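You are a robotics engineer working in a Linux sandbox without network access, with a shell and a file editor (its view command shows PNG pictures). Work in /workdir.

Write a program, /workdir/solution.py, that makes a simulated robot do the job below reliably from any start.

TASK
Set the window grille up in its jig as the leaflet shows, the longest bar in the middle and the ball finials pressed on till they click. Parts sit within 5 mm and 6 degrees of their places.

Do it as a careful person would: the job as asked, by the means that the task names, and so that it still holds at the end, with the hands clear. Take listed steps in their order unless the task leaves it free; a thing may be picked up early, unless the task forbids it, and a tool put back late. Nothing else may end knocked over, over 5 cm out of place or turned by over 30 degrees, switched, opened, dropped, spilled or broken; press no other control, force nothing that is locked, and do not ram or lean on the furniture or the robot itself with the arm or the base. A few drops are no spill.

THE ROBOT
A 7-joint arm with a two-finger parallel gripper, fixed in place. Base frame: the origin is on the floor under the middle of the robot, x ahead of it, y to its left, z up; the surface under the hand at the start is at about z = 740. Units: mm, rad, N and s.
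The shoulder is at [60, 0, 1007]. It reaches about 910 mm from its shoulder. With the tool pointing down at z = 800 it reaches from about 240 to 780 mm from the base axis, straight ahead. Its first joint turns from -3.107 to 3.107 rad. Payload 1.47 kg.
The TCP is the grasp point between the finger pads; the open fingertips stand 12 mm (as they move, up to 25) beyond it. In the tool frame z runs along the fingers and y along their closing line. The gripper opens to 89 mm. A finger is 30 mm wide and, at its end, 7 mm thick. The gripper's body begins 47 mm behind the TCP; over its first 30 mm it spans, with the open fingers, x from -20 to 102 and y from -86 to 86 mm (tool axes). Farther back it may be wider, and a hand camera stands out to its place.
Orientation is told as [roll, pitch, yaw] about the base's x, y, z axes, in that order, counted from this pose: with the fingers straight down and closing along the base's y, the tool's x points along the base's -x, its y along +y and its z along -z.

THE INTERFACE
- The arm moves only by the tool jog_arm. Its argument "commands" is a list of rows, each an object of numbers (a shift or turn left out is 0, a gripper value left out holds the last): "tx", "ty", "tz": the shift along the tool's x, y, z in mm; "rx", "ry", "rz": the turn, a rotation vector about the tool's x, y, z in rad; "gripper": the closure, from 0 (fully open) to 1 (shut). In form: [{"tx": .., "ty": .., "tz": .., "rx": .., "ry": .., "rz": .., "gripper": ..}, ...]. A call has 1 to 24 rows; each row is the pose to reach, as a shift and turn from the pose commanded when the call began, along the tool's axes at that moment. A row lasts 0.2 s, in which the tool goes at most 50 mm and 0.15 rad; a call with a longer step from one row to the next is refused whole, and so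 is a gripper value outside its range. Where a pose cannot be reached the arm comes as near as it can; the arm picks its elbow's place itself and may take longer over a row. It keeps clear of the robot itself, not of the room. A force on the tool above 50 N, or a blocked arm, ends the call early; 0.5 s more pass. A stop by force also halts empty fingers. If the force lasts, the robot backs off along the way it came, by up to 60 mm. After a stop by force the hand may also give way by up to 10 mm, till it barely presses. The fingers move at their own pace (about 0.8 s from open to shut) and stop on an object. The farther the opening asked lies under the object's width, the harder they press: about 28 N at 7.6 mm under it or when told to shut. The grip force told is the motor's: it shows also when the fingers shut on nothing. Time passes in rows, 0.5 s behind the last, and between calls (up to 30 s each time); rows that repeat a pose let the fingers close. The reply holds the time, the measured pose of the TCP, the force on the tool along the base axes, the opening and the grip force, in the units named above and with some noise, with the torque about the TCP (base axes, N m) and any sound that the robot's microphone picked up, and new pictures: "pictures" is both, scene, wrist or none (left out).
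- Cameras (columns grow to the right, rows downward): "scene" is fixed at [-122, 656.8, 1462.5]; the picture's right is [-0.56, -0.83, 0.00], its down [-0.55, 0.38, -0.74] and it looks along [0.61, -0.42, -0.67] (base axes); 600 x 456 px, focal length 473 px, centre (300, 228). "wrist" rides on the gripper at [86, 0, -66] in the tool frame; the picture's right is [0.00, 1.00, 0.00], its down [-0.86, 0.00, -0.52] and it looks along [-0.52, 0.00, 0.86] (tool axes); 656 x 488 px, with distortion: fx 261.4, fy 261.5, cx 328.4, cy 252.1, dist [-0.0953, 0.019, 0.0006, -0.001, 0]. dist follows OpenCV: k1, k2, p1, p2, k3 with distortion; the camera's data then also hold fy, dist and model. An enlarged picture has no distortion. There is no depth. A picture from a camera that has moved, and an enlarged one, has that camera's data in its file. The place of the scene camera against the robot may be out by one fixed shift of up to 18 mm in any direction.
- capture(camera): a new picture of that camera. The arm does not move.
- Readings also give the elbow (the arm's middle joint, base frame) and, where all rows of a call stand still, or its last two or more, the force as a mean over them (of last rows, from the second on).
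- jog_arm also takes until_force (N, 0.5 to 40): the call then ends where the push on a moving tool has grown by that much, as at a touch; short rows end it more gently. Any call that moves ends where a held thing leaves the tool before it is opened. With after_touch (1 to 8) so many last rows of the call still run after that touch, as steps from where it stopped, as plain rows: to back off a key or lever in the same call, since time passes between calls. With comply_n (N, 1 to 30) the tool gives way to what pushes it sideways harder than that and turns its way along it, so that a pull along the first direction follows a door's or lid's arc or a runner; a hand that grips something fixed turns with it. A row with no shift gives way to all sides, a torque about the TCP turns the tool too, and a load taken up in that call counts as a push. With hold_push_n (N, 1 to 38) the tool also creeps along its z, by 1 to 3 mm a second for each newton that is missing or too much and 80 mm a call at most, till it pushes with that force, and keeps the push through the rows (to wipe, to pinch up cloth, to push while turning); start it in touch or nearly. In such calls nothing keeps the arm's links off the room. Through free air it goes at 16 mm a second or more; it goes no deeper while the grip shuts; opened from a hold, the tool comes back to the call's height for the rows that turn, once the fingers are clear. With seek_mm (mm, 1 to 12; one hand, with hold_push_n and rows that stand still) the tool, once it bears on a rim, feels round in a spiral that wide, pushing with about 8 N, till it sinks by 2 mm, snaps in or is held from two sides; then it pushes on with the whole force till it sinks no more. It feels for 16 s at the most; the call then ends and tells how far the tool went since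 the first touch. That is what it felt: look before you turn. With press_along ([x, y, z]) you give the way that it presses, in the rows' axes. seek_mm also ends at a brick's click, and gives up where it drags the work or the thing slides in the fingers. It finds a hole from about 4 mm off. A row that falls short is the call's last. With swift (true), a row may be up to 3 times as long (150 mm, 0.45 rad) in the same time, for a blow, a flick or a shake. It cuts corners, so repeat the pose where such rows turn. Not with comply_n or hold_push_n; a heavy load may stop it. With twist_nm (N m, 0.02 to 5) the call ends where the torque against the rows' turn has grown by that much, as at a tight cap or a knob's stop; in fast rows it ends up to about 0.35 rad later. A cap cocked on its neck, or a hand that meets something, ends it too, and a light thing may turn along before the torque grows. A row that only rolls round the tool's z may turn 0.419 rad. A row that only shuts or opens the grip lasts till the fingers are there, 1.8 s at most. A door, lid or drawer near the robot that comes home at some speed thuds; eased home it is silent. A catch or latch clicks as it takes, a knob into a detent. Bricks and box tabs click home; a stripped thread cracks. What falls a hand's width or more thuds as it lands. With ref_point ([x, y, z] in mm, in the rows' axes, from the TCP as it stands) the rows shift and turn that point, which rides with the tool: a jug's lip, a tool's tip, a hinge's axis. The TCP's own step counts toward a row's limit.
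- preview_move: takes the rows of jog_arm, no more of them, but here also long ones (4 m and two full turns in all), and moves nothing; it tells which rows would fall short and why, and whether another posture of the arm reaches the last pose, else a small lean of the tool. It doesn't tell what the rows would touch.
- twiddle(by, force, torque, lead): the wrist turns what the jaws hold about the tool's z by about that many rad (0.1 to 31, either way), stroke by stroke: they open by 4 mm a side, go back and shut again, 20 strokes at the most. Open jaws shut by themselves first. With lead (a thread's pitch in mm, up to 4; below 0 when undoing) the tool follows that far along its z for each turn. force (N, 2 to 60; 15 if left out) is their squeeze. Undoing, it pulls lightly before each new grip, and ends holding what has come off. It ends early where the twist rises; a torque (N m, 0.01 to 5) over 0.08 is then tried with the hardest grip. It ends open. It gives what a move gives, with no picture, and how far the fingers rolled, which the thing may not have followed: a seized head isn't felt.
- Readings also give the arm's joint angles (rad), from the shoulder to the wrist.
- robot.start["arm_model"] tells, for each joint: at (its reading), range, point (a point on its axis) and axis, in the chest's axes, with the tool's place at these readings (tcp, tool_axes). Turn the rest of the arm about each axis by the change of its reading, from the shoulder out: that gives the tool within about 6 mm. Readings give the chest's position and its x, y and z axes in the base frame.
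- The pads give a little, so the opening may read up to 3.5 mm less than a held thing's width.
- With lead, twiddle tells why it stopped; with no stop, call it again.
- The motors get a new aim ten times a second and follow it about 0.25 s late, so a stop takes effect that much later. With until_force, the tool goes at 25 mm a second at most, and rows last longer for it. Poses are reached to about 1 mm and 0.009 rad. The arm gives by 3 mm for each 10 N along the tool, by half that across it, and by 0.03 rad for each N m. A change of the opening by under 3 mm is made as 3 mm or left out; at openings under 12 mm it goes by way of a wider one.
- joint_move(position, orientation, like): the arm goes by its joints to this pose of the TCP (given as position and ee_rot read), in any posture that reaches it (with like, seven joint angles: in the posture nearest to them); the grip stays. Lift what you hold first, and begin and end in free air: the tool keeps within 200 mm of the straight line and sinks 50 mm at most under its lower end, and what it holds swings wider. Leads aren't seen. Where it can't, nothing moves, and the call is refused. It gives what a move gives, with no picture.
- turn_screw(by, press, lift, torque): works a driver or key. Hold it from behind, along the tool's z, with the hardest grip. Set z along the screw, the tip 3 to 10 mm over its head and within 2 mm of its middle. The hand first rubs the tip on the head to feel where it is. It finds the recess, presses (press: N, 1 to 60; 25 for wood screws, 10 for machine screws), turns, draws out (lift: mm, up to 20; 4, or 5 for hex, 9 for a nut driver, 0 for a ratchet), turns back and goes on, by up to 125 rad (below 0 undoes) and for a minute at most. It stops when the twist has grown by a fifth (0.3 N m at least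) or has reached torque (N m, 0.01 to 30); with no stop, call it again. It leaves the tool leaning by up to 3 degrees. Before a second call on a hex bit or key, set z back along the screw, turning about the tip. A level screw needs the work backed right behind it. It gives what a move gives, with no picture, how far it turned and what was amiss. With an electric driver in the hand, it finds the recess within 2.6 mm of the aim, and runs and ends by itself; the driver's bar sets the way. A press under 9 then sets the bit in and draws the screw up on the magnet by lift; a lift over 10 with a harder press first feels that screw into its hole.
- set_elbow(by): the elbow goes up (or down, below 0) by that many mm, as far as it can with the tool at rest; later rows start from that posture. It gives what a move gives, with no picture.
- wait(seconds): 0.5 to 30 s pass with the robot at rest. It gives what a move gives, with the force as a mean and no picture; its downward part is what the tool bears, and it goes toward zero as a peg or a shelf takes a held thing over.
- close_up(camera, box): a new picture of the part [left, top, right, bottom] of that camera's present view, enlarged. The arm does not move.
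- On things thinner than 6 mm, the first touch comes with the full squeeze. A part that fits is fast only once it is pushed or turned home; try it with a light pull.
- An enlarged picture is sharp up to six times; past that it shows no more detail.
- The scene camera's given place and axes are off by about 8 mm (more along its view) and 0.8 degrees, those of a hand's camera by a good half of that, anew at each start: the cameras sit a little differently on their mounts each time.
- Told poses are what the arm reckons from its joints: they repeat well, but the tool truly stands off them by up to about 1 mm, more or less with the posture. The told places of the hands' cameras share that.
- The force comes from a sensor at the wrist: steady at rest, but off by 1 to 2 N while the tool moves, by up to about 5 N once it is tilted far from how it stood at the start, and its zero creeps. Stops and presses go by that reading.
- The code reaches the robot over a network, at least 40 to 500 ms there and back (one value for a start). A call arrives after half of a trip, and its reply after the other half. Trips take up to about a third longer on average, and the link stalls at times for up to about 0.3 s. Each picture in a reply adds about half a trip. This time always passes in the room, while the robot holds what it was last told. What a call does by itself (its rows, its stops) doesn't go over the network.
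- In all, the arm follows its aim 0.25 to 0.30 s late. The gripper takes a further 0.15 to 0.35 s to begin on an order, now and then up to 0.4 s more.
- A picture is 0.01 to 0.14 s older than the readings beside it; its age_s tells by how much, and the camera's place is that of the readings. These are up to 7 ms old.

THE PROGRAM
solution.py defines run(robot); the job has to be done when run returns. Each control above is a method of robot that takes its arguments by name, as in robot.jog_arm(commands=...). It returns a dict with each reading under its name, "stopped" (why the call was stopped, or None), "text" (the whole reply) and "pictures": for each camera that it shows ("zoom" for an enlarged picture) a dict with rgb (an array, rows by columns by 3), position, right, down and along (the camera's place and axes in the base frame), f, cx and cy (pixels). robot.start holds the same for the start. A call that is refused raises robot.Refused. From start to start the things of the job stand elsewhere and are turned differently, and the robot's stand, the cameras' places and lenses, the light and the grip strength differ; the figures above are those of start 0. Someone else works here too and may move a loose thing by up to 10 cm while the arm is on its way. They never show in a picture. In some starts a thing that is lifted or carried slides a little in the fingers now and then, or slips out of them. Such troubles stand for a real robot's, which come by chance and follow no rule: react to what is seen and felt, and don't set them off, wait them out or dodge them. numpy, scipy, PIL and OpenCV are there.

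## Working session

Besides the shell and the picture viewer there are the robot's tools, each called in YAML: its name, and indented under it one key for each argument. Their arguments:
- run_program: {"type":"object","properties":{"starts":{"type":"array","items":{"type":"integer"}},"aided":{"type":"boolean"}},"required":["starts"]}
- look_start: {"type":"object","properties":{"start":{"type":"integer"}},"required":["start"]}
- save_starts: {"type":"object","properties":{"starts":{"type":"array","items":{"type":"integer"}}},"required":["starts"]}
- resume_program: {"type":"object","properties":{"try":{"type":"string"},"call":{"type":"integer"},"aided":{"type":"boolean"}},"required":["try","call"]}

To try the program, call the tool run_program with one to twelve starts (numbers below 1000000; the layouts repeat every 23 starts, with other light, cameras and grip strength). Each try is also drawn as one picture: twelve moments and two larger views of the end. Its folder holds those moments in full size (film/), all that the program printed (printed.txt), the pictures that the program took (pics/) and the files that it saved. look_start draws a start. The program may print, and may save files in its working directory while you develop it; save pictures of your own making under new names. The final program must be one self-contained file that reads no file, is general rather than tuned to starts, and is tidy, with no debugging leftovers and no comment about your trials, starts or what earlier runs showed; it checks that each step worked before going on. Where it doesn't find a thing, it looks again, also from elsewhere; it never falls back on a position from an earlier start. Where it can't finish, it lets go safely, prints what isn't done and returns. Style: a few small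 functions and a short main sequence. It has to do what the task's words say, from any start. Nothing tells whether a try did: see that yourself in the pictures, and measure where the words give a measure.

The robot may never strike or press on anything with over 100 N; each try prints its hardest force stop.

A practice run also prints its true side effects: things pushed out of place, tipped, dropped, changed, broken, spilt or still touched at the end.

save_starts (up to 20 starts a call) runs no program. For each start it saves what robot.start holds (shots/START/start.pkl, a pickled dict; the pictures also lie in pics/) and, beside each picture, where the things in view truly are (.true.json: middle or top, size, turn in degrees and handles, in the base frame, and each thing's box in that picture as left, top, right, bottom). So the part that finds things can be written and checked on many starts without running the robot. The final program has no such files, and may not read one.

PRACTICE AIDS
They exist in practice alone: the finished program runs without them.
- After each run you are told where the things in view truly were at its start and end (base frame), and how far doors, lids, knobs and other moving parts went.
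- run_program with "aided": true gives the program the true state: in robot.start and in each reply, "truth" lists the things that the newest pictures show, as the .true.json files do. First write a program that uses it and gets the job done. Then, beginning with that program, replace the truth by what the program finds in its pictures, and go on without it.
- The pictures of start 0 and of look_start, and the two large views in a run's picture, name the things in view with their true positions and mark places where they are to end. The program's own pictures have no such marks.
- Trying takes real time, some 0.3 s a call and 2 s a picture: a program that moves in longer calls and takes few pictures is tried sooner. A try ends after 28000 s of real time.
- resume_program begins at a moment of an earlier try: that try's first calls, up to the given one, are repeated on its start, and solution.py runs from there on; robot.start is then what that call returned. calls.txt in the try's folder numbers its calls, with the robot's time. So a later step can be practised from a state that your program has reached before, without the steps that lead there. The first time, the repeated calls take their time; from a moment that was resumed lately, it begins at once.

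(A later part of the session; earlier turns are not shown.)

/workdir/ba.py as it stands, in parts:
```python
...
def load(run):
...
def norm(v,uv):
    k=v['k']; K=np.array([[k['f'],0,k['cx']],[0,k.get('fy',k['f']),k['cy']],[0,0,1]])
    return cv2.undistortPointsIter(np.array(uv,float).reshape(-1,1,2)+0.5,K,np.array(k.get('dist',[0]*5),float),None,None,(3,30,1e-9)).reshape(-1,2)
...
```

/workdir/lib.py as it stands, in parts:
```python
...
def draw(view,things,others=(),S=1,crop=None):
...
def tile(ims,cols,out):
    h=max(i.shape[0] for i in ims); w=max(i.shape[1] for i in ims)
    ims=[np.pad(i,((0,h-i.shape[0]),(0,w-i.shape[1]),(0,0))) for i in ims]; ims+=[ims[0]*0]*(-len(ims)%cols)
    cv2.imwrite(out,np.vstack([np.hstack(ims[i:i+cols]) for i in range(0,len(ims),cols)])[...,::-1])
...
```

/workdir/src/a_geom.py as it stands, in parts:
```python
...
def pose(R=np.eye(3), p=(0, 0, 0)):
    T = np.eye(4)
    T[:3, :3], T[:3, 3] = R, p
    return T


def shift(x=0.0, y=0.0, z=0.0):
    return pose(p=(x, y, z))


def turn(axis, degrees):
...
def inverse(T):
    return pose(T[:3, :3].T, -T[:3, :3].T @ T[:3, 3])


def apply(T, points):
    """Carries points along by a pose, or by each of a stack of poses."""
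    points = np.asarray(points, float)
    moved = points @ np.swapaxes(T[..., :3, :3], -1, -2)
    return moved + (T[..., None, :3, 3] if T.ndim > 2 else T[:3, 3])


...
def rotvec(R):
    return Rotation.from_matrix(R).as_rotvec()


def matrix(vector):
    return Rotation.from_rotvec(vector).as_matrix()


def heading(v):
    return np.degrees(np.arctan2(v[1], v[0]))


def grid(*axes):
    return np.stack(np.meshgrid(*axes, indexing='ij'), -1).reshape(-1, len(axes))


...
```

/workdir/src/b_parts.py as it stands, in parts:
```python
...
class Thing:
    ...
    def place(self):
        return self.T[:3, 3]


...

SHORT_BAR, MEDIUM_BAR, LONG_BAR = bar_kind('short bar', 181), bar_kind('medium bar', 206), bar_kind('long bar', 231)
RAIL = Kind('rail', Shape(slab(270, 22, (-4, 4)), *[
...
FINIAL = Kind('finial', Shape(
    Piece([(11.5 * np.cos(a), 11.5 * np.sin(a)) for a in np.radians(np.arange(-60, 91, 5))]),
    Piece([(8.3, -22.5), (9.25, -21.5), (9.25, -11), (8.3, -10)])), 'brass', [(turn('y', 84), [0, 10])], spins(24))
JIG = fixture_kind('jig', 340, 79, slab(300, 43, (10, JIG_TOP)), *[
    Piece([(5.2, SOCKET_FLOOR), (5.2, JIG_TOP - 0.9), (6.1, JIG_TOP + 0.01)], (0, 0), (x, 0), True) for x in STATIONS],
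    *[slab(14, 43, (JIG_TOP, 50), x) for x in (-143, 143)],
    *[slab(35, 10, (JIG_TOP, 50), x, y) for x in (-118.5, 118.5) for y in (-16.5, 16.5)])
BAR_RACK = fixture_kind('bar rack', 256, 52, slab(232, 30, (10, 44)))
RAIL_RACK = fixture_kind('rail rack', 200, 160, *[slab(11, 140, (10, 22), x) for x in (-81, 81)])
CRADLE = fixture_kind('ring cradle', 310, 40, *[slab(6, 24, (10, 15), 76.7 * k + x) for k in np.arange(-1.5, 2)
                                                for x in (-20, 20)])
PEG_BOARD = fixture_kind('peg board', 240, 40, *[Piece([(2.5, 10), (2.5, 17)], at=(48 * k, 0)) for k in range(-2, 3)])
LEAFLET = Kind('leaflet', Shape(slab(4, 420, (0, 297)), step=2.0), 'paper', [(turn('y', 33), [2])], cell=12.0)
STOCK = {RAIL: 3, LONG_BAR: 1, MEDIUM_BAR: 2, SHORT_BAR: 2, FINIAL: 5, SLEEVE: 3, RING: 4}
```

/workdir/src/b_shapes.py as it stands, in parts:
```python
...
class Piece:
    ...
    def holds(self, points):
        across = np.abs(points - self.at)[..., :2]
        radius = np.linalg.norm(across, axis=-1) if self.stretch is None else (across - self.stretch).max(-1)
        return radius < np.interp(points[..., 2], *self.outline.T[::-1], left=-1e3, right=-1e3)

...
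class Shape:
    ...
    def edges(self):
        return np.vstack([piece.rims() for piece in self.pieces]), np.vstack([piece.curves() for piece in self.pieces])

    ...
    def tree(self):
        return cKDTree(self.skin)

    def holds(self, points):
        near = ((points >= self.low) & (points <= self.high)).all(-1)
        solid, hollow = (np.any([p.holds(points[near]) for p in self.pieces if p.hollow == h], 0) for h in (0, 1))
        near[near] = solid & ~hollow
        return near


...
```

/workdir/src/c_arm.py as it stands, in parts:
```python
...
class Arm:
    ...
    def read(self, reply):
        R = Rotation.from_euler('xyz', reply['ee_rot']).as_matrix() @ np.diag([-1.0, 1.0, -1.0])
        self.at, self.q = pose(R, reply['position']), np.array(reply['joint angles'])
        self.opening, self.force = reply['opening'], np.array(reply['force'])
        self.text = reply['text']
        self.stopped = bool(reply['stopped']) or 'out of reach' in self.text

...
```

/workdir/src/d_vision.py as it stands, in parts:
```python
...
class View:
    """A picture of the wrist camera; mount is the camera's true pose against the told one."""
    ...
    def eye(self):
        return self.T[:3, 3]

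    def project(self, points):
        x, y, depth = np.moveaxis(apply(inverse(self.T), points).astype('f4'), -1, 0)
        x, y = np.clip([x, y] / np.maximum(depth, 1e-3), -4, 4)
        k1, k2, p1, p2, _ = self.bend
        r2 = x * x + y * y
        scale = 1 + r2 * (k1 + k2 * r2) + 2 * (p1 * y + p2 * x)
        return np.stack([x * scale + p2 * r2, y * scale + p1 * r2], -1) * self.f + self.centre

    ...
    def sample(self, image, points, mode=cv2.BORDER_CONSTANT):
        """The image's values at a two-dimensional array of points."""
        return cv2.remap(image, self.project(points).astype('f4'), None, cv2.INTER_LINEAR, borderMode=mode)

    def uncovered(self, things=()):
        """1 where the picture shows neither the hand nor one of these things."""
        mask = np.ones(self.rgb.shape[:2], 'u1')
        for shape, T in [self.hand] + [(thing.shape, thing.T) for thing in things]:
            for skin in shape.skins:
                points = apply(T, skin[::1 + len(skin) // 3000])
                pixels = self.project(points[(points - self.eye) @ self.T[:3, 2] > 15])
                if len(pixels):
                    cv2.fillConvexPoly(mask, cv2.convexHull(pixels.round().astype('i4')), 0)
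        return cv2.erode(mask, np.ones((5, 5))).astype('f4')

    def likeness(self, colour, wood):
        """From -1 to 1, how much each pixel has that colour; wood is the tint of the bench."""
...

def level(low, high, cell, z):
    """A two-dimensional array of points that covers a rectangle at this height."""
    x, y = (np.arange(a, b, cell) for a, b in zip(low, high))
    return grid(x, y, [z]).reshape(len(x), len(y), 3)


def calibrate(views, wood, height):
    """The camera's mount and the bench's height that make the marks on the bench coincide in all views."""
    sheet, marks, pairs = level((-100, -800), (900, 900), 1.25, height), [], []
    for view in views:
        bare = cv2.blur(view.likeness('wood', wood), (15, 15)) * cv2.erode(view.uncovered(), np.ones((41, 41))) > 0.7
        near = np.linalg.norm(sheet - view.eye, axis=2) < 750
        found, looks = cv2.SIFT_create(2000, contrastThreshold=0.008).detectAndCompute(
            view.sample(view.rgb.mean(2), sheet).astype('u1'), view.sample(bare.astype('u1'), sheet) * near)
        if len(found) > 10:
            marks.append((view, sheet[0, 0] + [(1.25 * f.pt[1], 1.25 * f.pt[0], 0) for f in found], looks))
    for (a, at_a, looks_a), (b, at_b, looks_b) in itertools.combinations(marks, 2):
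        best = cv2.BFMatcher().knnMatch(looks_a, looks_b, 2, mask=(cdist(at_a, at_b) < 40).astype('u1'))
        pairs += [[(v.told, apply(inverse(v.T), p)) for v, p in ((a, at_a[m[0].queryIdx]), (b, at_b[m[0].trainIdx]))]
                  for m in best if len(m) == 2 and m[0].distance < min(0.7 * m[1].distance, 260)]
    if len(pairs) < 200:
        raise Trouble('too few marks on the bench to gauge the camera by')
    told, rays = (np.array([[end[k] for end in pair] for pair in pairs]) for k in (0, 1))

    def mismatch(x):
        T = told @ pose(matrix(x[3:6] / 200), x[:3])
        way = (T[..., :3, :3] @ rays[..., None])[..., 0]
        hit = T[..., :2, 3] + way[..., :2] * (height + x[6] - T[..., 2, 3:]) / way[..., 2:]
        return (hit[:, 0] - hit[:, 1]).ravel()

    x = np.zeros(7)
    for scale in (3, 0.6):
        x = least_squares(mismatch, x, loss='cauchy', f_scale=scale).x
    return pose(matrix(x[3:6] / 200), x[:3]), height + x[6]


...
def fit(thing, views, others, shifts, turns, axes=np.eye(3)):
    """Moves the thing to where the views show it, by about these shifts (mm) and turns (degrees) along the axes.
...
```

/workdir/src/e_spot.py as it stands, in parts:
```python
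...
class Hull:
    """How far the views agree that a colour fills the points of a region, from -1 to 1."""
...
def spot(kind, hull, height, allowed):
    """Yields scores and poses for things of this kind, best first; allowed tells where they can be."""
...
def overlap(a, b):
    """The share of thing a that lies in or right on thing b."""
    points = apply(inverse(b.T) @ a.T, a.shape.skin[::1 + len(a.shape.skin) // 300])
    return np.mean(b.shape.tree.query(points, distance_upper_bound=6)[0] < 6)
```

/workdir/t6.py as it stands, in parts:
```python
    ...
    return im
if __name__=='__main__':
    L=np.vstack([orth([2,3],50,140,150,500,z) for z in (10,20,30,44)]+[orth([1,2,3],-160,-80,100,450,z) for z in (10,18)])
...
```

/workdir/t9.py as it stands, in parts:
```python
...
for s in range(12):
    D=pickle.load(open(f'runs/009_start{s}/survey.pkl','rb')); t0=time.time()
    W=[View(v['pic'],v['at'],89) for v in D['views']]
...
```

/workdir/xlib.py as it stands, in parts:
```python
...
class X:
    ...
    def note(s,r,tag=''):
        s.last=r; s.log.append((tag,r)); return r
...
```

```bash
cd /workdir && cat > t10.py <<'E'
exec(open('lib.py').read())
cal=pickle.load(open('cal.pkl','rb'))
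def truth_of(D):
    T=[]
    for tr in [D['start']['truth']]+[v['truth'] for v in D['views']]:
        for t in tr:
            if not any(t['name']==u['name'] and np.linalg.norm(np.subtract(t['centre'],u['centre']))<3 for u in T): T.append(t)
    return T
def run(s):
    D=pickle.load(open(f'runs/009_start{s}/survey.pkl','rb')); wood,M,h=cal[s]; t0=time.time()
    W=[View(v['pic'],v['at'],89,M) for v in D['views']]; TR=truth_of(D)
    low,high=np.array([-100,-850.]),np.array([1000,900.])
    w=Hull(W,wood,'wood',[],low,high,6).level(h)
    m=cv2.morphologyEx((w>0.2).astype('u1'),cv2.MORPH_OPEN,np.ones((7,7)))
    n,lab,st,_=cv2.connectedComponentsWithStats(m); k=1+st[1:,4].argmax()
    poly=cv2.convexHull(np.argwhere(lab==k)[:,::-1].astype('i4')); top=cv2.fillConvexPoly(np.zeros_like(m),poly,1)
    allowed=lambda xy: top[tuple(np.clip(((xy-low)/6).round().astype(int),0,np.array(top.shape)-1).T)]>0
    c=np.argwhere(top); lo,hi=low+6*c.min(0)-30,low+6*c.max(0)+30
    things=[]; line=[]
    B=inverse(pose(turn('z',D['az'])[:3,:3],D['J']))
    for kind,n in [(LEAFLET,1),(RAIL,3),(LONG_BAR,1),(MEDIUM_BAR,2),(SHORT_BAR,2),(JIG,1),(RAIL_RACK,1),(BAR_RACK,1),(CRADLE,1),(PEG_BOARD,1),(FINIAL,5),(SLEEVE,3),(RING,4)]:
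        t1=time.time()
        hull=Hull(W,wood,kind.colour,things,lo,hi,kind.cell); got=[]; txt=[]
        for sc,T in spot(kind,hull,h,allowed):
            t=Thing(kind,T)
            if any(np.linalg.norm(t.place-o.place)<14 or overlap(t,o)>.4 for o in got+[o for o in things if o.kind.colour==kind.colour]): continue
            if len(got)==n: txt.append(f'next {sc:.2f} {apply(B,t.place).round()}'); break
            p0=t.place.copy(); c=kind.cell
            m=fit(t,W,things,(c*.7,c*.7,1.5),(.5,.5,min(25,np.degrees(2*c/kind.shape.size)*1.3))); got.append(t)
            cen=apply(t.T,(t.shape.low+t.shape.high)/2)
            key={'long bar':'long','medium bar':'medium','short bar':'short'}.get(kind.name,kind.name)
            c=[u for u in TR if key in u['name']]
            e=min([cen-u['centre'] for u in c],key=np.linalg.norm) if c else None
            if e is not None and np.linalg.norm(e)<25: txt.append(f'{sc:.2f}/{m:.2f} e{np.linalg.norm(e):.1f}')
            else: txt.append(f'{sc:.2f}/{m:.2f} {apply(B,t.place).round()} {heading((B@t.T)[:3,0]):.0f}')
        things+=got; print('  ',kind.name,' | '.join(txt),f'({time.time()-t1:.1f}s)')
    print(s,'time',round(time.time()-t0))
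    return W,things
if __name__=='__main__':
    ims=[]
    for s in map(int,sys.argv[1:]):
        W,things=run(s); ims+=[draw(W[k],things,things,1.5)[:560] for k in (0,4)]
    tile(ims,2,'v/a.png')
E
python3 t10.py 0 1 10
```

```text
   leaflet 0.37/0.86 [ 176. -243.    5.] -8 | next 0.33 [ 186. -228.    2.] (1.6s)
   rail 0.95/0.59 e1.6 | 0.93/0.70 e0.9 | 0.92/0.68 e0.7 | next 0.75 [ 106. -336.   13.] (8.0s)
   long bar 0.68/0.35 e1.8 | next 0.36 [ 94. 372. 244.] (11.5s)
   medium bar 0.64/0.32 e2.7 | 0.28/0.19 [460.  48.  16.] 106 | next 0.28 [ 96. 323. 219.] (6.4s)
   short bar 0.55/0.34 e1.2 | 0.44/0.28 e0.5 | next 0.32 [-99. 243.   4.] (5.3s)
   jig 0.30/0.49 [ 0.  1. -0.] 90 | next -0.07 [-116.  285.   -1.] (2.0s)
   rail rack -0.02/0.41 [  46. -329.   -1.] 90 | next -0.07 [ 135. -381.   -1.] (1.7s)
   bar rack 0.27/0.28 [-115. -287.   -1.] 90 | next 0.25 [-116.  251.   -1.] (1.6s)
   ring cradle 0.22/0.46 [-121.  271.   -1.] -90 | next -0.00 [ 96. 336.  -1.] (1.7s)
   peg board 0.13/0.21 [102. 330.  -1.] 90 (1.1s)
   finial 0.86/0.28 e0.9 | 0.82/0.25 [-190.  -98.   10.] -77 | 0.79/0.29 [-177. -316.   10.] -45 | 0.74/0.28 [ -72. -294.    9.] -118 | 0.68/0.31 [-112. -429.   12.] -98 | next 0.50 [461. 472.  21.] (3.2s)
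   sleeve 0.75/0.44 e1.0 | 0.65/0.36 e0.8 | 0.53/0.44 e1.0 | next 0.48 [-215.  716.   29.] (6.4s)
   ring 0.76/0.44 e1.0 | 0.73/0.52 e0.3 | 0.67/0.46 e0.7 | 0.53/0.45 e0.7 | next 0.48 [270. -50.  32.] (5.9s)
0 time 57
   leaflet 0.31/0.86 [ 177. -333.    6.] -7 | next 0.29 [ 253. -344.    3.] (0.9s)
   rail 0.94/0.64 e1.2 | 0.94/0.69 e1.4 | 0.93/0.59 e1.2 | next 0.71 [ 106. -338.   14.] (7.8s)
   long bar 0.75/0.52 e1.1 | next 0.40 [ 94. 371. 245.] (9.4s)
   medium bar 0.71/0.31 e3.4 | 0.31/0.29 e1.9 | next 0.25 [-97. 210.   5.] (5.4s)
   short bar 0.58/0.33 e2.1 | 0.41/0.42 e0.7 | next 0.28 [-131. -694.    5.] (5.0s)
   jig 0.24/0.50 [-0. -1. -0.] 90 | next -0.07 [  33. -285.   -0.] (1.7s)
   rail rack -0.02/0.43 [  45. -331.   -0.] 90 (1.6s)
   bar rack 0.23/0.29 [-115. -288.   -0.] 90 | next 0.15 [-116.  254.   -0.] (1.4s)
   ring cradle 0.13/0.48 [-121.  269.   -0.] -90 (1.4s)
   peg board 0.08/0.25 [103. 324.   1.] 89 (1.2s)
   finial 0.86/0.23 [ -49. -363.   12.] -25 | 0.85/0.18 [-157. -232.   11.] -0 | 0.80/0.31 [-182. -274.   10.] 128 | 0.78/0.29 [-214. -389.   10.] 83 | 0.57/0.15 [460. 274.  22.] 156 | next 0.56 [-135. -698.   21.] (2.7s)
   sleeve 0.76/0.53 e1.4 | 0.64/0.44 e0.7 | 0.55/0.49 e1.2 | next 0.41 [-128. -700.   40.] (5.6s)
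   ring 0.83/0.52 e1.9 | 0.76/0.39 e0.9 | 0.75/0.41 e1.3 | 0.74/0.48 e0.4 | next 0.44 [ 256. -134.   33.] (6.0s)
1 time 50
   leaflet 0.37/0.77 [ 161. -214.    4.] 7 | next 0.35 [ 164. -190.    2.] (0.9s)
   rail 0.88/0.63 e2.2 | 0.86/0.57 e2.3 | 0.81/0.57 e2.1 | next 0.64 [ 100. -358.   13.] (6.2s)
   long bar 0.75/0.53 e2.1 | next 0.44 [ -91. -136.   14.] (11.1s)
   medium bar 0.63/0.45 e2.5 | 0.60/0.31 [ -97. -387.    4.] -4 | next 0.46 [-97. 209.   4.] (6.9s)
   short bar 0.53/0.38 e1.9 | 0.46/0.28 [-96. 240.   4.] 104 | next 0.37 [-97. 119.   4.] (5.7s)
   jig 0.06/0.51 [-1. -1. -1.] 90 | next -0.03 [  26. -274.   -1.] (1.7s)
   rail rack -0.03/0.41 [  43. -331.   -1.] 90 (1.4s)
   bar rack 0.02/0.30 [ 95. 324.  -0.] -90 | next 0.00 [-112. -292.   -1.] (1.5s)
   ring cradle -0.09/0.47 [-121.  269.   -1.] 90 (1.5s)
   peg board -0.04/0.59 [-122. -291.   -0.] 90 (1.1s)
   finial 0.91/0.26 e2.0 | 0.91/0.27 [ -71. -327.   10.] -106 | 0.90/0.33 [-197. -412.    9.] -41 | 0.89/0.27 [-167. -302.    9.] 138 | 0.60/0.25 e4.0 | next 0.58 [-133. -694.   20.] (3.1s)
   sleeve 0.70/0.47 e2.3 | 0.64/0.47 e2.5 | 0.44/0.47 e1.8 | next 0.37 [-205.  698.   21.] (5.4s)
   ring 0.65/0.58 e1.5 | 0.58/0.48 e1.2 | 0.44/0.22 [-251.  -73.   33.] 12 | 0.43/0.48 e1.1 | next 0.41 [188.  -4.  32.] (4.8s)
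10 time 51
```

```bash
cd /workdir && cat > t11.py <<'E'
exec(open('lib.py').read())
cal=pickle.load(open('cal.pkl','rb')); ims=[]
for s in (0,3,4,10):
    D=pickle.load(open(f'runs/009_start{s}/survey.pkl','rb')); wood,M,h=cal[s]
    W=[View(v['pic'],v['at'],89,M) for v in D['views']]
    B=pose(turn('z',D['az'])[:3,:3],D['J']); a=np.arange(550,-330,-3.); b=np.arange(900,-900,-3.)
    for mode,z in (('wood',0),('y',10),('yl',10)):
        P=apply(B,grid(a,b,[z])).reshape(len(a),len(b),3); tot=0; cnt=0
        for v in W:
            u=v.uncovered()
            if mode=='wood': im=v.likeness('wood',wood)
            else:
                wd=(v.likeness('wood',wood)>0).astype('f4'); u=u*wd
                f=(v.tint[...,1]-wood[1]).astype('f4')
                if mode=='yl': f=f+0.03*np.log(v.rgb.mean(2)+4)
                base=cv2.GaussianBlur(f*u,(0,0),35)/np.maximum(cv2.GaussianBlur(u,(0,0),35),1e-3)
                im=np.clip((f-base)/0.025,-1,1.5)
            w=np.clip(450/np.linalg.norm(P-v.eye,axis=2),0,1)**2
            tot=tot+v.sample((im*u).astype('f4'),P)*w; cnt=cnt+v.sample(u,P)*w
        ims.append(np.repeat(np.clip(128+120*tot/np.maximum(cnt,1),0,255).astype('u1')[...,None],3,2))
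tile(ims,3,'v/a.png')
E
python3 t11.py
```

```text
(no output)
```

View /workdir/v/a.png

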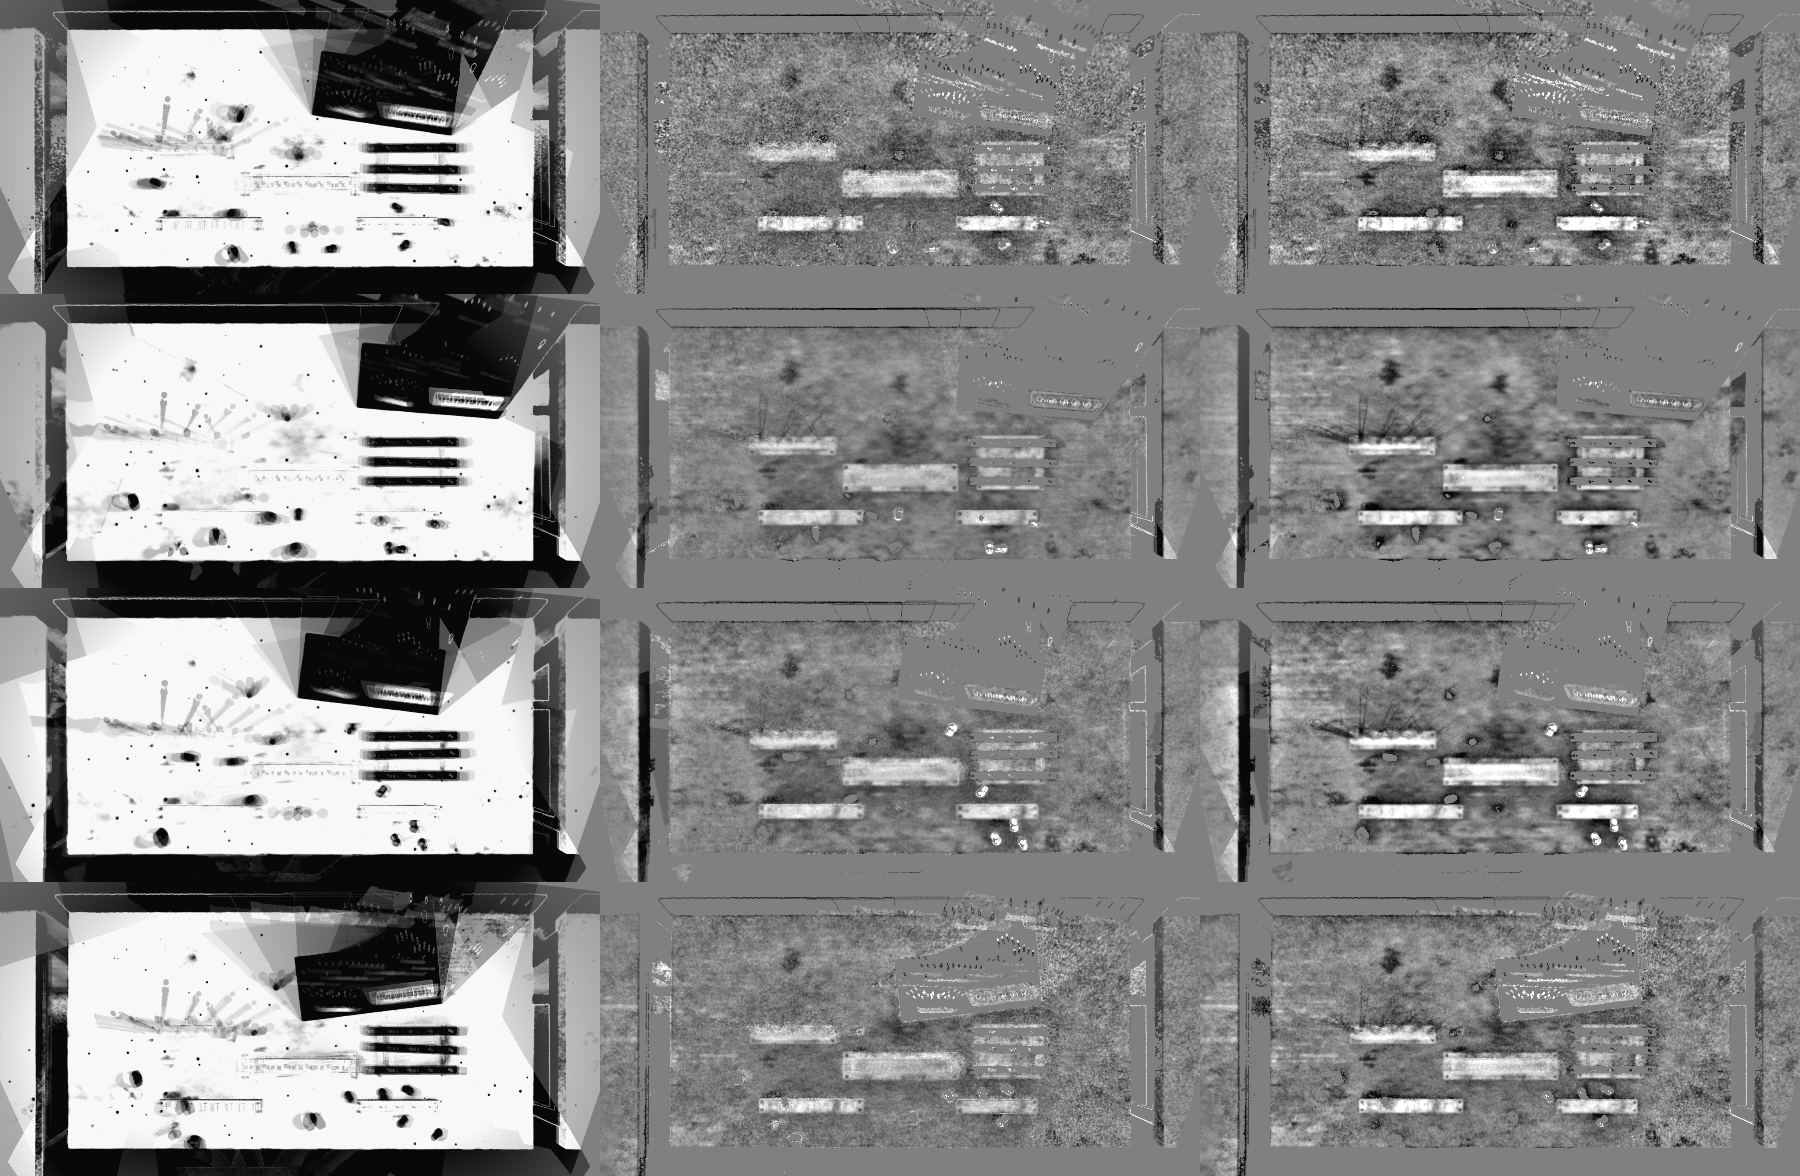

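```bash
cd /workdir && cat > t12.py <<'E'
exec(open('lib.py').read())
src=open('src/d_vision.py').read().replace("    return pose(matrix(x[3:6] / 200), x[:3]), height + x[6]","    r=abs(mismatch(x)); print('   n',len(pairs),'med',np.median(r).round(3),x.round(2),end='')\n    return pose(matrix(x[3:6] / 200), x[:3]), height + x[6]")
exec(src)
cal=pickle.load(open('cal.pkl','rb'))
for s in (0,2,3,4,7,10):
    D=pickle.load(open(f'runs/009_start{s}/survey.pkl','rb')); wood=cal[s][0]
    W=[View(v['pic'],v['at'],89) for v in D['views']]
    calibrate(W,wood,740)
    rel=np.array([inverse(v['at'])@w.told for v,w in zip(D['views'],W)]); m=pose(Rotation.from_matrix(rel[:,:3,:3]).mean().as_matrix(),rel[:,:3,3].mean(0))
    dev=np.array([np.r_[(r@inverse(m))[:3,3],1000*rotvec((r@inverse(m))[:3,:3])] for r in rel])
    for v,w in zip(D['views'],W): w.told=w.T=v['at']@m
    calibrate(W,wood,740); print(); print('     dev std',dev.std(0))
E
python3 t12.py
```

```text
   n 3019 med 0.612 [-4.51 -2.66 -4.45  1.6   0.76  1.25 -0.6 ]   n 2999 med 0.717 [-4.58 -2.12 -5.26  1.61  0.83  1.16  0.58]
     dev std [0.3  0.28 0.12 0.73 0.48 0.72]
   n 3476 med 0.319 [ 1.16 -4.09  3.22  1.33 -1.01 -0.98 -0.55]   n 3554 med 0.521 [ 1.33 -4.07  4.    1.41 -1.04 -1.05 -1.11]
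     dev std [0.3  0.11 0.1  1.1  0.9  0.66]
   n 6678 med 0.424 [ 5.12 -1.27  0.66  0.62 -0.95 -0.21 -1.11]   n 6586 med 0.46 [ 5.18 -1.06  0.7   0.9  -0.96 -0.22 -1.26]
     dev std [0.17 0.3  0.26 1.44 0.61 0.76]
   n 2235 med 0.471 [ 2.24 -1.28 12.94  0.94 -0.57 -1.51 -1.2 ]   n 2301 med 0.549 [ 1.56 -1.39 12.43  0.88 -0.53 -1.55 -0.57]
     dev std [0.4  0.21 0.11 0.51 0.74 0.32]
   n 4023 med 0.649 [ 3.82  0.46 -2.87 -0.62 -0.71 -0.61 -0.  ]   n 3993 med 0.752 [ 3.72  0.72 -2.66 -0.54 -0.6  -0.59 -0.75]
     dev std [0.35 0.24 0.13 0.93 0.89 0.38]
   n 2793 med 0.357 [-1.49  2.73 -4.81  0.12 -1.25  0.36 -1.16]   n 2791 med 0.443 [-1.68  2.62 -5.81  0.08 -1.3   0.28 -0.47]
     dev std [0.26 0.17 0.17 0.72 0.59 0.63]
```

```bash
cd /workdir && python3 - <<'E'
s=open('src/d_vision.py').read()
a=s.index("    def uncovered("); b=s.index("def level(")
s=s[:a]+'''    def patch(self, clouds):
        """1 where the picture shows the convex hull of one of these clouds of points."""
        mask = np.zeros(self.rgb.shape[:2], 'u1')
        for points in clouds:
            pixels = self.project(points[(points - self.eye) @ self.T[:3, 2] > 15])
            if len(pixels):
                cv2.fillConvexPoly(mask, cv2.convexHull(pixels.round().astype('i4')), 1)
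        return mask

    def uncovered(self, things=()):
        """1 where the picture shows neither the hand nor one of these things."""
        solids = [self.hand] + [(thing.shape, thing.T) for thing in things]
        clouds = (apply(T, skin[::1 + len(skin) // 3000]) for shape, T in solids for skin in shape.skins)
        return 1 - cv2.dilate(self.patch(clouds), np.ones((3, 3))).astype('f4')

    def floor_points(self, z):
        """Where each pixel's line of sight meets the level z."""
        pixels = grid(*map(np.arange, self.rgb.shape[:2]))[:, ::-1]
        flat = cv2.undistortPoints((pixels - self.centre)[:, None] / self.f, np.eye(3), np.array(self.bend, float))
        way = np.c_[flat[:, 0], np.ones(len(flat))] @ self.T[:3, :3].T
        return (self.eye + way * (self.eye[2] - z) / np.maximum(-way[:, 2:], 1e-3)).reshape(self.rgb.shape)

    def likeness(self, colour, wood):
        """From -1 to 1, how much each pixel has that colour; wood is the tint of the bench."""
        warm, yellow = (self.tint - wood).astype('f4').transpose(2, 0, 1)
        grey = self.rgb.mean(2) + 4
        woody = np.minimum(0.14 - np.abs(warm - 0.02), 0.002 * (grey - 30)) / 0.04
        steel = (-warm - 0.15) / 0.08
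        if colour in ('black', 'iron'):
            dark = (np.log(cv2.medianBlur(grey.clip(0, 255).astype('u1'), 91) / grey) - 0.33) / 0.15
            value = dark - 0.8 if colour == 'black' else np.maximum(dark, np.minimum(steel, dark + 2.5))
        elif colour == 'paper':
            white = np.minimum((-warm - 0.1) / 0.05, (grey / np.median(np.r_[grey[woody > 0], 99]) - 1.15) / 0.1)
            value = cv2.morphologyEx(white, cv2.MORPH_CLOSE, np.ones((25, 25)))
        elif colour == 'pale':
            pale, bare = yellow + 0.015 * np.log(grey), (woody > 0) * self.uncovered()
            around = cv2.blur(pale * bare, (121, 121)) / (cv2.blur(bare, (121, 121)) + 1e-6)
            value = cv2.GaussianBlur((pale - around) * bare, (0, 0), 1.2) / 0.025
        else:
            value = {'wood': woody, 'steel': steel, 'brass': (warm + 3 * yellow - 0.33) / 0.12}[colour]
        return np.clip(value, -1, 1).astype('f4')


'''+s[b:]
open('src/d_vision.py','w').write(s)
s=open('src/b_parts.py').read().replace("'dark'","'black'")
open('src/b_parts.py','w').write(s)
E
cat > src/e_spot.py <<'E'


# ---------------------------------------------------------------- spotting things in several pictures

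class Hull:
    """How far the views agree that a colour fills the points of a region, from -1 to 1."""

    def __init__(self, views, likenesses, masks, low, high, cell):
        self.views, self.region, self.levels = views, (low, high, cell), {}
        self.images = [np.dstack([likeness * mask, mask]).astype('f4') for likeness, mask in zip(likenesses, masks)]

    def level(self, z):
        if z not in self.levels:
            points, total, count = level(*self.region, z), 0, 0
            for view, image in zip(self.views, self.images):
                sharp = np.minimum(450 ** 2 / ((points - view.eye) ** 2).sum(2), 1)
                value, seen = view.sample(image, points).transpose(2, 0, 1) * sharp
                total, count = total + np.where(value > 0, value, 1.5 * value), count + seen
            self.levels[z] = np.maximum(total / np.maximum(count, 1.3), -1).astype('f4')
        return self.levels[z]


@functools.cache
def stencil(kind, rest):
    """Points in a thing and points around it as it rests on the bench, on a few levels."""
    T, gap = kind.rests[rest], 1.6 * kind.cell
    skin = apply(T, kind.shape.skin)
    low, high = skin.min(0), skin.max(0)
    heights = np.arange(3 * ((high[2] - 1) // 3), low[2], -3 * np.ceil((high[2] - low[2]) / 24))
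    points = grid(*(np.arange(low[k] - 2 * gap, high[k] + 2 * gap, kind.cell / 3) for k in (0, 1)),
                  np.r_[heights[0] + 9 * np.arange(1, 3), heights])
    points = np.random.default_rng(0).permutation(points)[:60000]
    solid = kind.shape.holds(apply(inverse(T), points))
    away = cKDTree(skin).query(points, distance_upper_bound=2 * gap)[0]
    return points[solid][:160], points[~solid & (away > gap) & (away < 2 * gap)][:160]


def spot(kind, hull, height, allowed):
    """Scores and poses for things of this kind, best first; allowed tells at which places they can be."""
    low, _, cell = hull.region
    found = []
    for rest, T in enumerate(kind.rests):
        inner, outer = stencil(kind, rest)
        points = np.r_[inner, outer]
        heights, storey = np.unique(points[:, 2], return_inverse=True)
        radii = np.linalg.norm(points[:, :2], axis=1)
        pad, core = int(radii.max() / cell) + 2, radii[:len(inner)].argmin()
        volume = np.pad([hull.level(height + z) for z in heights], ((0, 0), (pad, pad), (pad, pad)))
        near = np.ones((2 * int(radii[core] / cell + 1) + 1,) * 2)
        cells = np.argwhere(cv2.dilate(hull.level(height + inner[core, 2]), near) > 0.2)
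        cells = cells[allowed(low + cells * cell)]
        starts = (cells + pad) @ [volume.shape[2], 1]
        yaws, scores = np.linspace(0, 360, int(4 * radii.max() / cell), endpoint=False), []
        for yaw in yaws:
            x, y, _ = np.round(apply(turn('z', yaw), points) / cell).astype(int).T
            values = volume.ravel()[starts[:, None] + (storey * volume.shape[1] + x) * volume.shape[2] + y]
            scores.append(values[:, :len(inner)].mean(1) - values[:, len(inner):].clip(0).mean(1))
        found += [(score - 0.03 * rest, shift(*low + at * cell, height) @ turn('z', yaws[k]) @ T)
                  for score, k, at in zip(np.max(scores, 0), np.argmax(scores, 0), cells) if score > 0.1]
    return sorted(found, key=lambda entry: -entry[0])


def clash(a, b):
    """Whether two things would take up the same room."""
    if np.linalg.norm(a.place - b.place) > a.shape.size + b.shape.size:
        return False
    points = apply(inverse(b.T) @ a.T, a.shape.skin[::1 + len(a.shape.skin) // 200])
    margin = 2 * a.kind.cell
    return np.mean(b.shape.tree.query(points, distance_upper_bound=margin)[0] < margin) > 0.3


class Bench:
    """What is known of the workplace."""

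    def __init__(self, views, height):
        sheet = level((250, -400), (700, 600), 6, height)
        tints = np.concatenate([v.sample(v.tint, sheet)[v.sample(v.uncovered(), sheet) == 1] for v in views])
        self.wood = np.median(tints[np.abs(tints - np.median(tints, 0))[:, 0] < 0.12], 0)
        self.mount, self.height = calibrate(views, self.wood, height)
        for view in views:
            view.T = view.told @ self.mount
        self.top = self.find_top(views)
        self.fixtures, self.loose, self.mounted = [], [], []

    @property
    def things(self):
        return self.fixtures + self.loose + self.mounted

    def find_top(self, views):
        """How far each cell of a coarse map lies inside the bench's edge."""
        likenesses = [view.likeness('wood', self.wood) for view in views]
        hull = Hull(views, likenesses, [view.uncovered() for view in views], MAP_LOW, MAP_HIGH, 5.0)
        wood = cv2.morphologyEx((hull.level(self.height) > 0.1).astype('u1'), cv2.MORPH_OPEN, np.ones((9, 9)))
        outlines = cv2.findContours(wood, cv2.RETR_EXTERNAL, cv2.CHAIN_APPROX_SIMPLE)[0]
        corners = cv2.boxPoints(cv2.minAreaRect(max(outlines, key=cv2.contourArea)))
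        return 5 * cv2.distanceTransform(cv2.fillConvexPoly(0 * wood, corners.round().astype('i4'), 1), cv2.DIST_L2, 5)

    def inset(self, places):
        cells = np.clip(np.round((places[..., :2] - MAP_LOW) / 5), 0, np.array(self.top.shape) - 1).astype(int)
        return self.top[cells[..., 0], cells[..., 1]]

    def find(self, wanted, views, found):
        """Adds to found the best things of each kind that the views show, at most so many as wanted."""
        cells = np.argwhere(self.top)
        low, high = MAP_LOW + 5 * cells.min(0), MAP_LOW + 5 * cells.max(0)
        on_top = [self.inset(view.floor_points(self.height)) > 5 for view in views]
        for colour, kinds in itertools.groupby(wanted, lambda kind: kind.colour):
            known = [thing for thing in self.things if thing.kind.colour != 'pale']
            masks = [view.uncovered(known) * (top | (colour == 'paper')) for view, top in zip(views, on_top)]
            kinds = [kind for kind in kinds if wanted[kind]]
            if kinds:
                hull = Hull(views, [v.likeness(colour, self.wood) for v in views], masks, low, high, kinds[0].cell)
            for kind in kinds:
                found += self.best(kind, wanted[kind], hull)

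    def best(self, kind, count, hull):
        """The likeliest things of one kind, told by their colour and then by their edges."""
        taken, rated = [thing for thing in self.things if (thing.kind.colour == 'pale') == (kind.colour == 'pale')], []
        for score, T in spot(kind, hull, self.height, lambda places: self.inset(places) > 10):
            thing = Thing(kind, T)
            if len(rated) == count + 2 or (score < 0.25 and kind in STOCK):
                break
            if not any(clash(thing, other) for other in taken):
                taken.append(Thing(kind, T))
                yaw = min(25, np.degrees(2.6 * kind.cell / kind.shape.size))
                match = fit(thing, hull.views, self.things, (0.7 * kind.cell, 0.7 * kind.cell, 1.5), (0.5, 0.5, yaw))
                rated.append((score + match, thing))
                thing.note = (score, match)
        self.rated = sorted(rated, key=lambda entry: -entry[0])
        return [thing for _, thing in sorted(rated, key=lambda entry: -entry[0])[:count]]
E
cat >> src/b_parts.py <<'E'
FIXTURES = {LEAFLET: 1, JIG: 1, RAIL_RACK: 1, CRADLE: 1, PEG_BOARD: 1, BAR_RACK: 1}
MAP_LOW, MAP_HIGH = np.array([-400.0, -1100.0]), np.array([1300.0, 1300.0])
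E
cat > t10.py <<'E'
exec(open('lib.py').read())
def truth_of(D):
    T=[]
    for tr in [D['start']['truth']]+[v['truth'] for v in D['views']]:
        for t in tr:
            if not any(t['name']==u['name'] and np.linalg.norm(np.subtract(t['centre'],u['centre']))<3 for u in T): T.append(t)
    return T
def run(path):
    D=pickle.load(open(path,'rb')); t0=time.time()
    W=[View(v['pic'],v['at'],89) for v in D['views']]; TR=truth_of(D)
    B=inverse(pose(turn('z',D['az'])[:3,:3],D['J']))
    b=Bench(W,740); old=b.best; out=[]
    def best(kind,n,hull):
        r=old(kind,n,hull); txt=[]
        for i,(sc,t) in enumerate(b.rated[:n+1]):
            cen=apply(t.T,(t.shape.low+t.shape.high)/2); c=[u for u in TR if kind.name.replace(' bar','') in u['name']]
            e=min([np.linalg.norm(cen-u['centre']) for u in c]+[99]); p=apply(B,t.place)
            exp={JIG:(0,0),RAIL_RACK:(45,-330),CRADLE:(-120,270),PEG_BOARD:(-120,-290),BAR_RACK:(95,325)}.get(kind)
            if exp: e=np.linalg.norm(p[:2]-exp)
            if i<n and kind is not FINIAL and kind is not LEAFLET and e>4 or i==n and sc>b.rated[n-1][0]-.15 or kind is FINIAL and t.note[0]<.6 and i<n: txt.append(f'{"NEXT" if i==n else "?"} {t.note[0]:.2f}/{t.note[1]:.2f} e{e:.0f} {p.round()}')
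        lo=b.rated[:n][-1] if b.rated else (0,)
        out.append(f'{kind.name} {len(r)}/{n} {lo[0]:.2f}>{b.rated[n][0] if len(b.rated)>n else 0:.2f} '+' '.join(txt)); return r
    b.best=best
    b.find(FIXTURES,W,b.fixtures); b.find(STOCK,W,b.loose)
    print(path[5:16],round(b.height,1),b.mount[:3,3],'top',int((b.top>0).sum()*25/1e4),'time',round(time.time()-t0),'; '.join(out))
    return W,b.things
if __name__=='__main__':
    ims=[]
    for s in sys.argv[2:]:
        W,things=run(f'runs/{sys.argv[1]}_start{s}/survey.pkl'); ims+=[draw(W[k],things,things,1.5)[:560] for k in (0,4)]
    tile(ims[:6],2,'v/a.png')
E
export OMP_NUM_THREADS=1; (python3 t10.py 009 0 1 2 3 4 5 > v/o1.txt 2>&1 &  python3 t10.py 009 6 7 8 9 10 11 > v/o2.txt 2>&1; wait); cat v/o1.txt v/o2.txt
```

```text
009_start0/ 739.4 [-4.51 -2.65 -4.44] top 101 time 85 leaflet 1/1 1.21>0.54 ; jig 1/1 1.01>0.52 ; rail rack 0/1 0.00>0.00 ; ring cradle 1/1 0.99>0.74 ; peg board 1/1 1.05>0.58 ; bar rack 1/1 0.74>0.46 ; rail 3/3 1.52>0.94 ; long bar 1/1 1.29>0.59 ; medium bar 2/2 0.57>0.00 ? 0.26/0.30 e99 [360. 703.   6.]; short bar 2/2 0.67>0.59 NEXT 0.26/0.33 e99 [312. 691.  11.]; finial 5/5 1.05>0.87 ; sleeve 3/3 0.98>0.00 ; ring 4/4 1.13>0.74 
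009_start1/ 739.8 [  2.22   3.3  -13.82] top 102 time 89 leaflet 1/1 1.19>0.96 ; jig 1/1 1.04>0.53 ; rail rack 0/1 0.00>0.00 ; ring cradle 1/1 1.00>0.72 ; peg board 1/1 1.01>0.59 ; bar rack 1/1 0.76>0.43 ? 0.49/0.27 e5 [ 96. 329.   2.]; rail 3/3 1.53>0.98 ; long bar 1/1 1.07>0.00 ; medium bar 2/2 0.56>0.00 ? 0.25/0.31 e99 [333. 698.   2.]; short bar 2/2 0.60>0.00 ; finial 5/5 1.05>0.87 ; sleeve 3/3 1.06>0.61 ; ring 4/4 1.13>0.62 
009_start2/ 739.4 [ 1.15 -4.1   3.22] top 106 time 84 leaflet 1/1 1.20>0.58 ; jig 1/1 1.01>0.52 ; rail rack 1/1 0.49>0.00 ; ring cradle 1/1 1.04>0.73 ; peg board 1/1 1.12>0.58 ; bar rack 1/1 0.73>0.34 ; rail 3/3 1.47>0.91 ; long bar 1/1 1.12>0.59 ; medium bar 2/2 0.74>0.56 ? 0.38/0.36 e99 [ 48. 701.   7.]; short bar 2/2 0.61>0.58 ? 0.25/0.36 e99 [415. 704.   4.] NEXT 0.41/0.18 e99 [289. 733.   2.]; finial 5/5 0.95>0.90 NEXT 0.63/0.27 e99 [-210. -367.   10.]; sleeve 3/3 0.90>0.69 ; ring 4/4 0.91>0.60 
009_start3/ 738.9 [ 5.12 -1.27  0.67] top 105 time 77 leaflet 1/1 1.19>0.57 ; jig 1/1 0.93>0.45 ; rail rack 0/1 0.00>0.00 ; ring cradle 1/1 0.91>0.55 ; peg board 1/1 0.80>0.51 ; bar rack 1/1 0.67>0.42 ; rail 3/3 1.49>0.95 ; long bar 1/1 0.91>0.00 ; medium bar 1/2 0.59>0.00 ; short bar 1/2 0.80>0.00 ; finial 5/5 0.80>0.79 ? 0.57/0.23 e99 [-200. -264.   11.] NEXT 0.58/0.21 e99 [-207. -295.   10.]; sleeve 3/3 0.87>0.69 ; ring 4/4 1.00>0.64 
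009_start4/ 738.8 [ 2.24 -1.28 12.94] top 100 time 61 leaflet 1/1 1.18>0.54 ; jig 1/1 0.97>0.49 ; rail rack 1/1 0.33>0.29 ? 0.12/0.21 e706 [-201.  331.   -3.] NEXT 0.11/0.18 e268 [-201. -225.   -1.]; ring cradle 1/1 0.67>0.61 ? 0.37/0.30 e584 [-122. -314.   -3.] NEXT 0.30/0.31 e77 [-121.  193.   -1.]; peg board 1/1 0.65>0.63 ? 0.34/0.32 e472 [-121.  182.   -2.] NEXT 0.43/0.20 e645 [102. 315.  -0.]; bar rack 1/1 0.78>0.46 ; rail 3/3 1.40>0.89 ; long bar 1/1 1.17>0.00 ; medium bar 1/2 0.72>0.00 ; short bar 0/2 0.00>0.00 ; finial 5/5 0.72>0.00 ? 0.53/0.25 e99 [ -59. -241.   12.] ? 0.42/0.32 e99 [-204. -290.    9.] ? 0.36/0.37 e99 [-164. -343.    9.] ? 0.48/0.24 e99 [-206. -362.   12.]; sleeve 3/3 0.71>0.58 NEXT 0.35/0.24 e99 [123. 413.  29.]; ring 4/4 1.02>0.59 
009_start5/ 739.6 [-1.87  0.93 -1.76] top 104 time 77 leaflet 1/1 1.17>0.52 ; jig 1/1 1.00>0.50 ; rail rack 1/1 0.32>0.00 ? 0.10/0.21 e719 [-201.  346.   -1.]; ring cradle 1/1 0.65>0.62 ? 0.33/0.32 e76 [-121.  194.   -1.] NEXT 0.35/0.28 e572 [-120. -302.   -0.]; peg board 1/1 0.90>0.55 ; bar rack 1/1 0.73>0.34 ; rail 3/3 1.48>0.96 ; long bar 1/1 0.90>0.00 ; medium bar 1/2 0.75>0.00 ; short bar 2/2 0.58>0.00 ; finial 5/5 0.80>0.72 NEXT 0.47/0.25 e99 [-146. -729.   12.]; sleeve 3/3 0.90>0.00 ; ring 4/4 1.02>0.66 
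009_start6/ 740.0 [ 0.87 -2.37 -4.54] top 99 time 69 leaflet 1/1 1.00>0.78 ; jig 1/1 1.04>0.55 ; rail rack 1/1 0.51>0.35 ; ring cradle 1/1 1.08>0.70 ; peg board 1/1 1.08>0.58 ; bar rack 1/1 0.75>0.34 ; rail 3/3 1.55>0.95 ; long bar 1/1 1.31>0.00 ; medium bar 1/2 0.66>0.00 ; short bar 2/2 0.68>0.00 ; finial 5/5 0.83>0.00 ? 0.58/0.25 e99 [ -73. -282.    9.]; sleeve 3/3 1.04>0.52 ; ring 4/4 1.15>0.65 
009_start7/ 740.0 [ 3.83  0.49 -2.87] top 102 time 92 leaflet 1/1 0.54>0.51 NEXT 0.28/0.23 e99 [ 438. -343.    3.]; jig 1/1 1.02>0.50 ; rail rack 1/1 0.44>0.32 NEXT 0.11/0.21 e718 [-202.  344.   -2.]; ring cradle 1/1 0.98>0.68 ; peg board 1/1 0.99>0.56 ; bar rack 1/1 0.70>0.36 ? 0.49/0.21 e6 [ 95. 331.   2.]; rail 3/3 1.47>0.97 ; long bar 1/1 0.97>0.60 ; medium bar 2/2 0.60>0.00 ? 0.28/0.32 e99 [382. 699.   3.]; short bar 1/2 0.80>0.00 ; finial 5/5 0.90>0.61 ; sleeve 3/3 0.86>0.66 ; ring 4/4 0.98>0.77 
009_start8/ 740.0 [-8.02 -6.44 -1.37] top 103 time 80 leaflet 1/1 1.19>0.52 ; jig 1/1 1.02>0.54 ; rail rack 0/1 0.00>0.00 ; ring cradle 1/1 1.06>0.65 ; peg board 1/1 0.92>0.67 ; bar rack 1/1 0.83>0.38 ? 0.55/0.29 e12 [ 94. 313.   2.]; rail 3/3 1.52>1.00 ; long bar 1/1 1.02>0.00 ; medium bar 1/2 0.84>0.00 ; short bar 1/2 0.78>0.00 ; finial 5/5 1.08>0.94 NEXT 0.66/0.28 e99 [-142. -719.    9.]; sleeve 3/3 1.18>0.62 ; ring 4/4 1.04>0.57 
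009_start9/ 739.4 [ 2.91 -2.61  0.32] top 101 time 71 leaflet 1/1 1.14>0.55 ; jig 1/1 0.99>0.52 ; rail rack 0/1 0.00>0.00 ; ring cradle 1/1 1.00>0.72 ; peg board 1/1 1.06>0.57 ; bar rack 1/1 0.72>0.39 ? 0.46/0.25 e29 [ 95. 296.   1.]; rail 3/3 1.44>0.95 ; long bar 1/1 1.15>0.00 ; medium bar 2/2 0.62>0.00 ? 0.27/0.35 e99 [ 396. -700.    1.]; short bar 2/2 0.56>0.00 ; finial 5/5 0.98>0.00 ; sleeve 3/3 0.99>0.62 ; ring 4/4 0.97>0.65 
009_start10 738.9 [-1.47  2.73 -4.81] top 102 time 65 leaflet 1/1 0.85>0.53 ; jig 1/1 0.91>0.47 ; rail rack 0/1 0.00>0.00 ; ring cradle 1/1 0.88>0.60 ; peg board 1/1 0.91>0.61 ; bar rack 1/1 0.77>0.37 ; rail 3/3 1.42>0.94 ; long bar 1/1 1.37>0.00 ; medium bar 1/2 0.98>0.00 ; short bar 2/2 0.58>0.00 ? 0.28/0.30 e99 [ -97. -389.    4.]; finial 5/5 1.15>0.91 ; sleeve 3/3 0.93>0.57 ; ring 4/4 0.92>0.57 
009_start11 740.0 [-2.   -2.72  0.7 ] top 101 time 75 leaflet 1/1 1.22>0.51 ; jig 1/1 1.02>0.49 ; rail rack 1/1 0.50>0.00 ; ring cradle 1/1 1.03>0.67 ; peg board 1/1 0.98>0.59 ; bar rack 1/1 0.75>0.38 ? 0.48/0.27 e13 [ 97. 312.   1.]; rail 3/3 1.54>0.94 ; long bar 1/1 1.24>0.00 ; medium bar 1/2 0.82>0.00 ; short bar 2/2 0.63>0.00 ; finial 5/5 0.78>0.00 ? 0.58/0.28 e4 [-169. -235.   10.] ? 0.58/0.27 e94 [-174. -329.   10.] ? 0.45/0.39 e99 [-144. -435.   10.] ? 0.55/0.23 e99 [ -62. -323.    9.]; sleeve 3/3 1.10>0.00 ; ring 4/4 1.08>0.66 
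```

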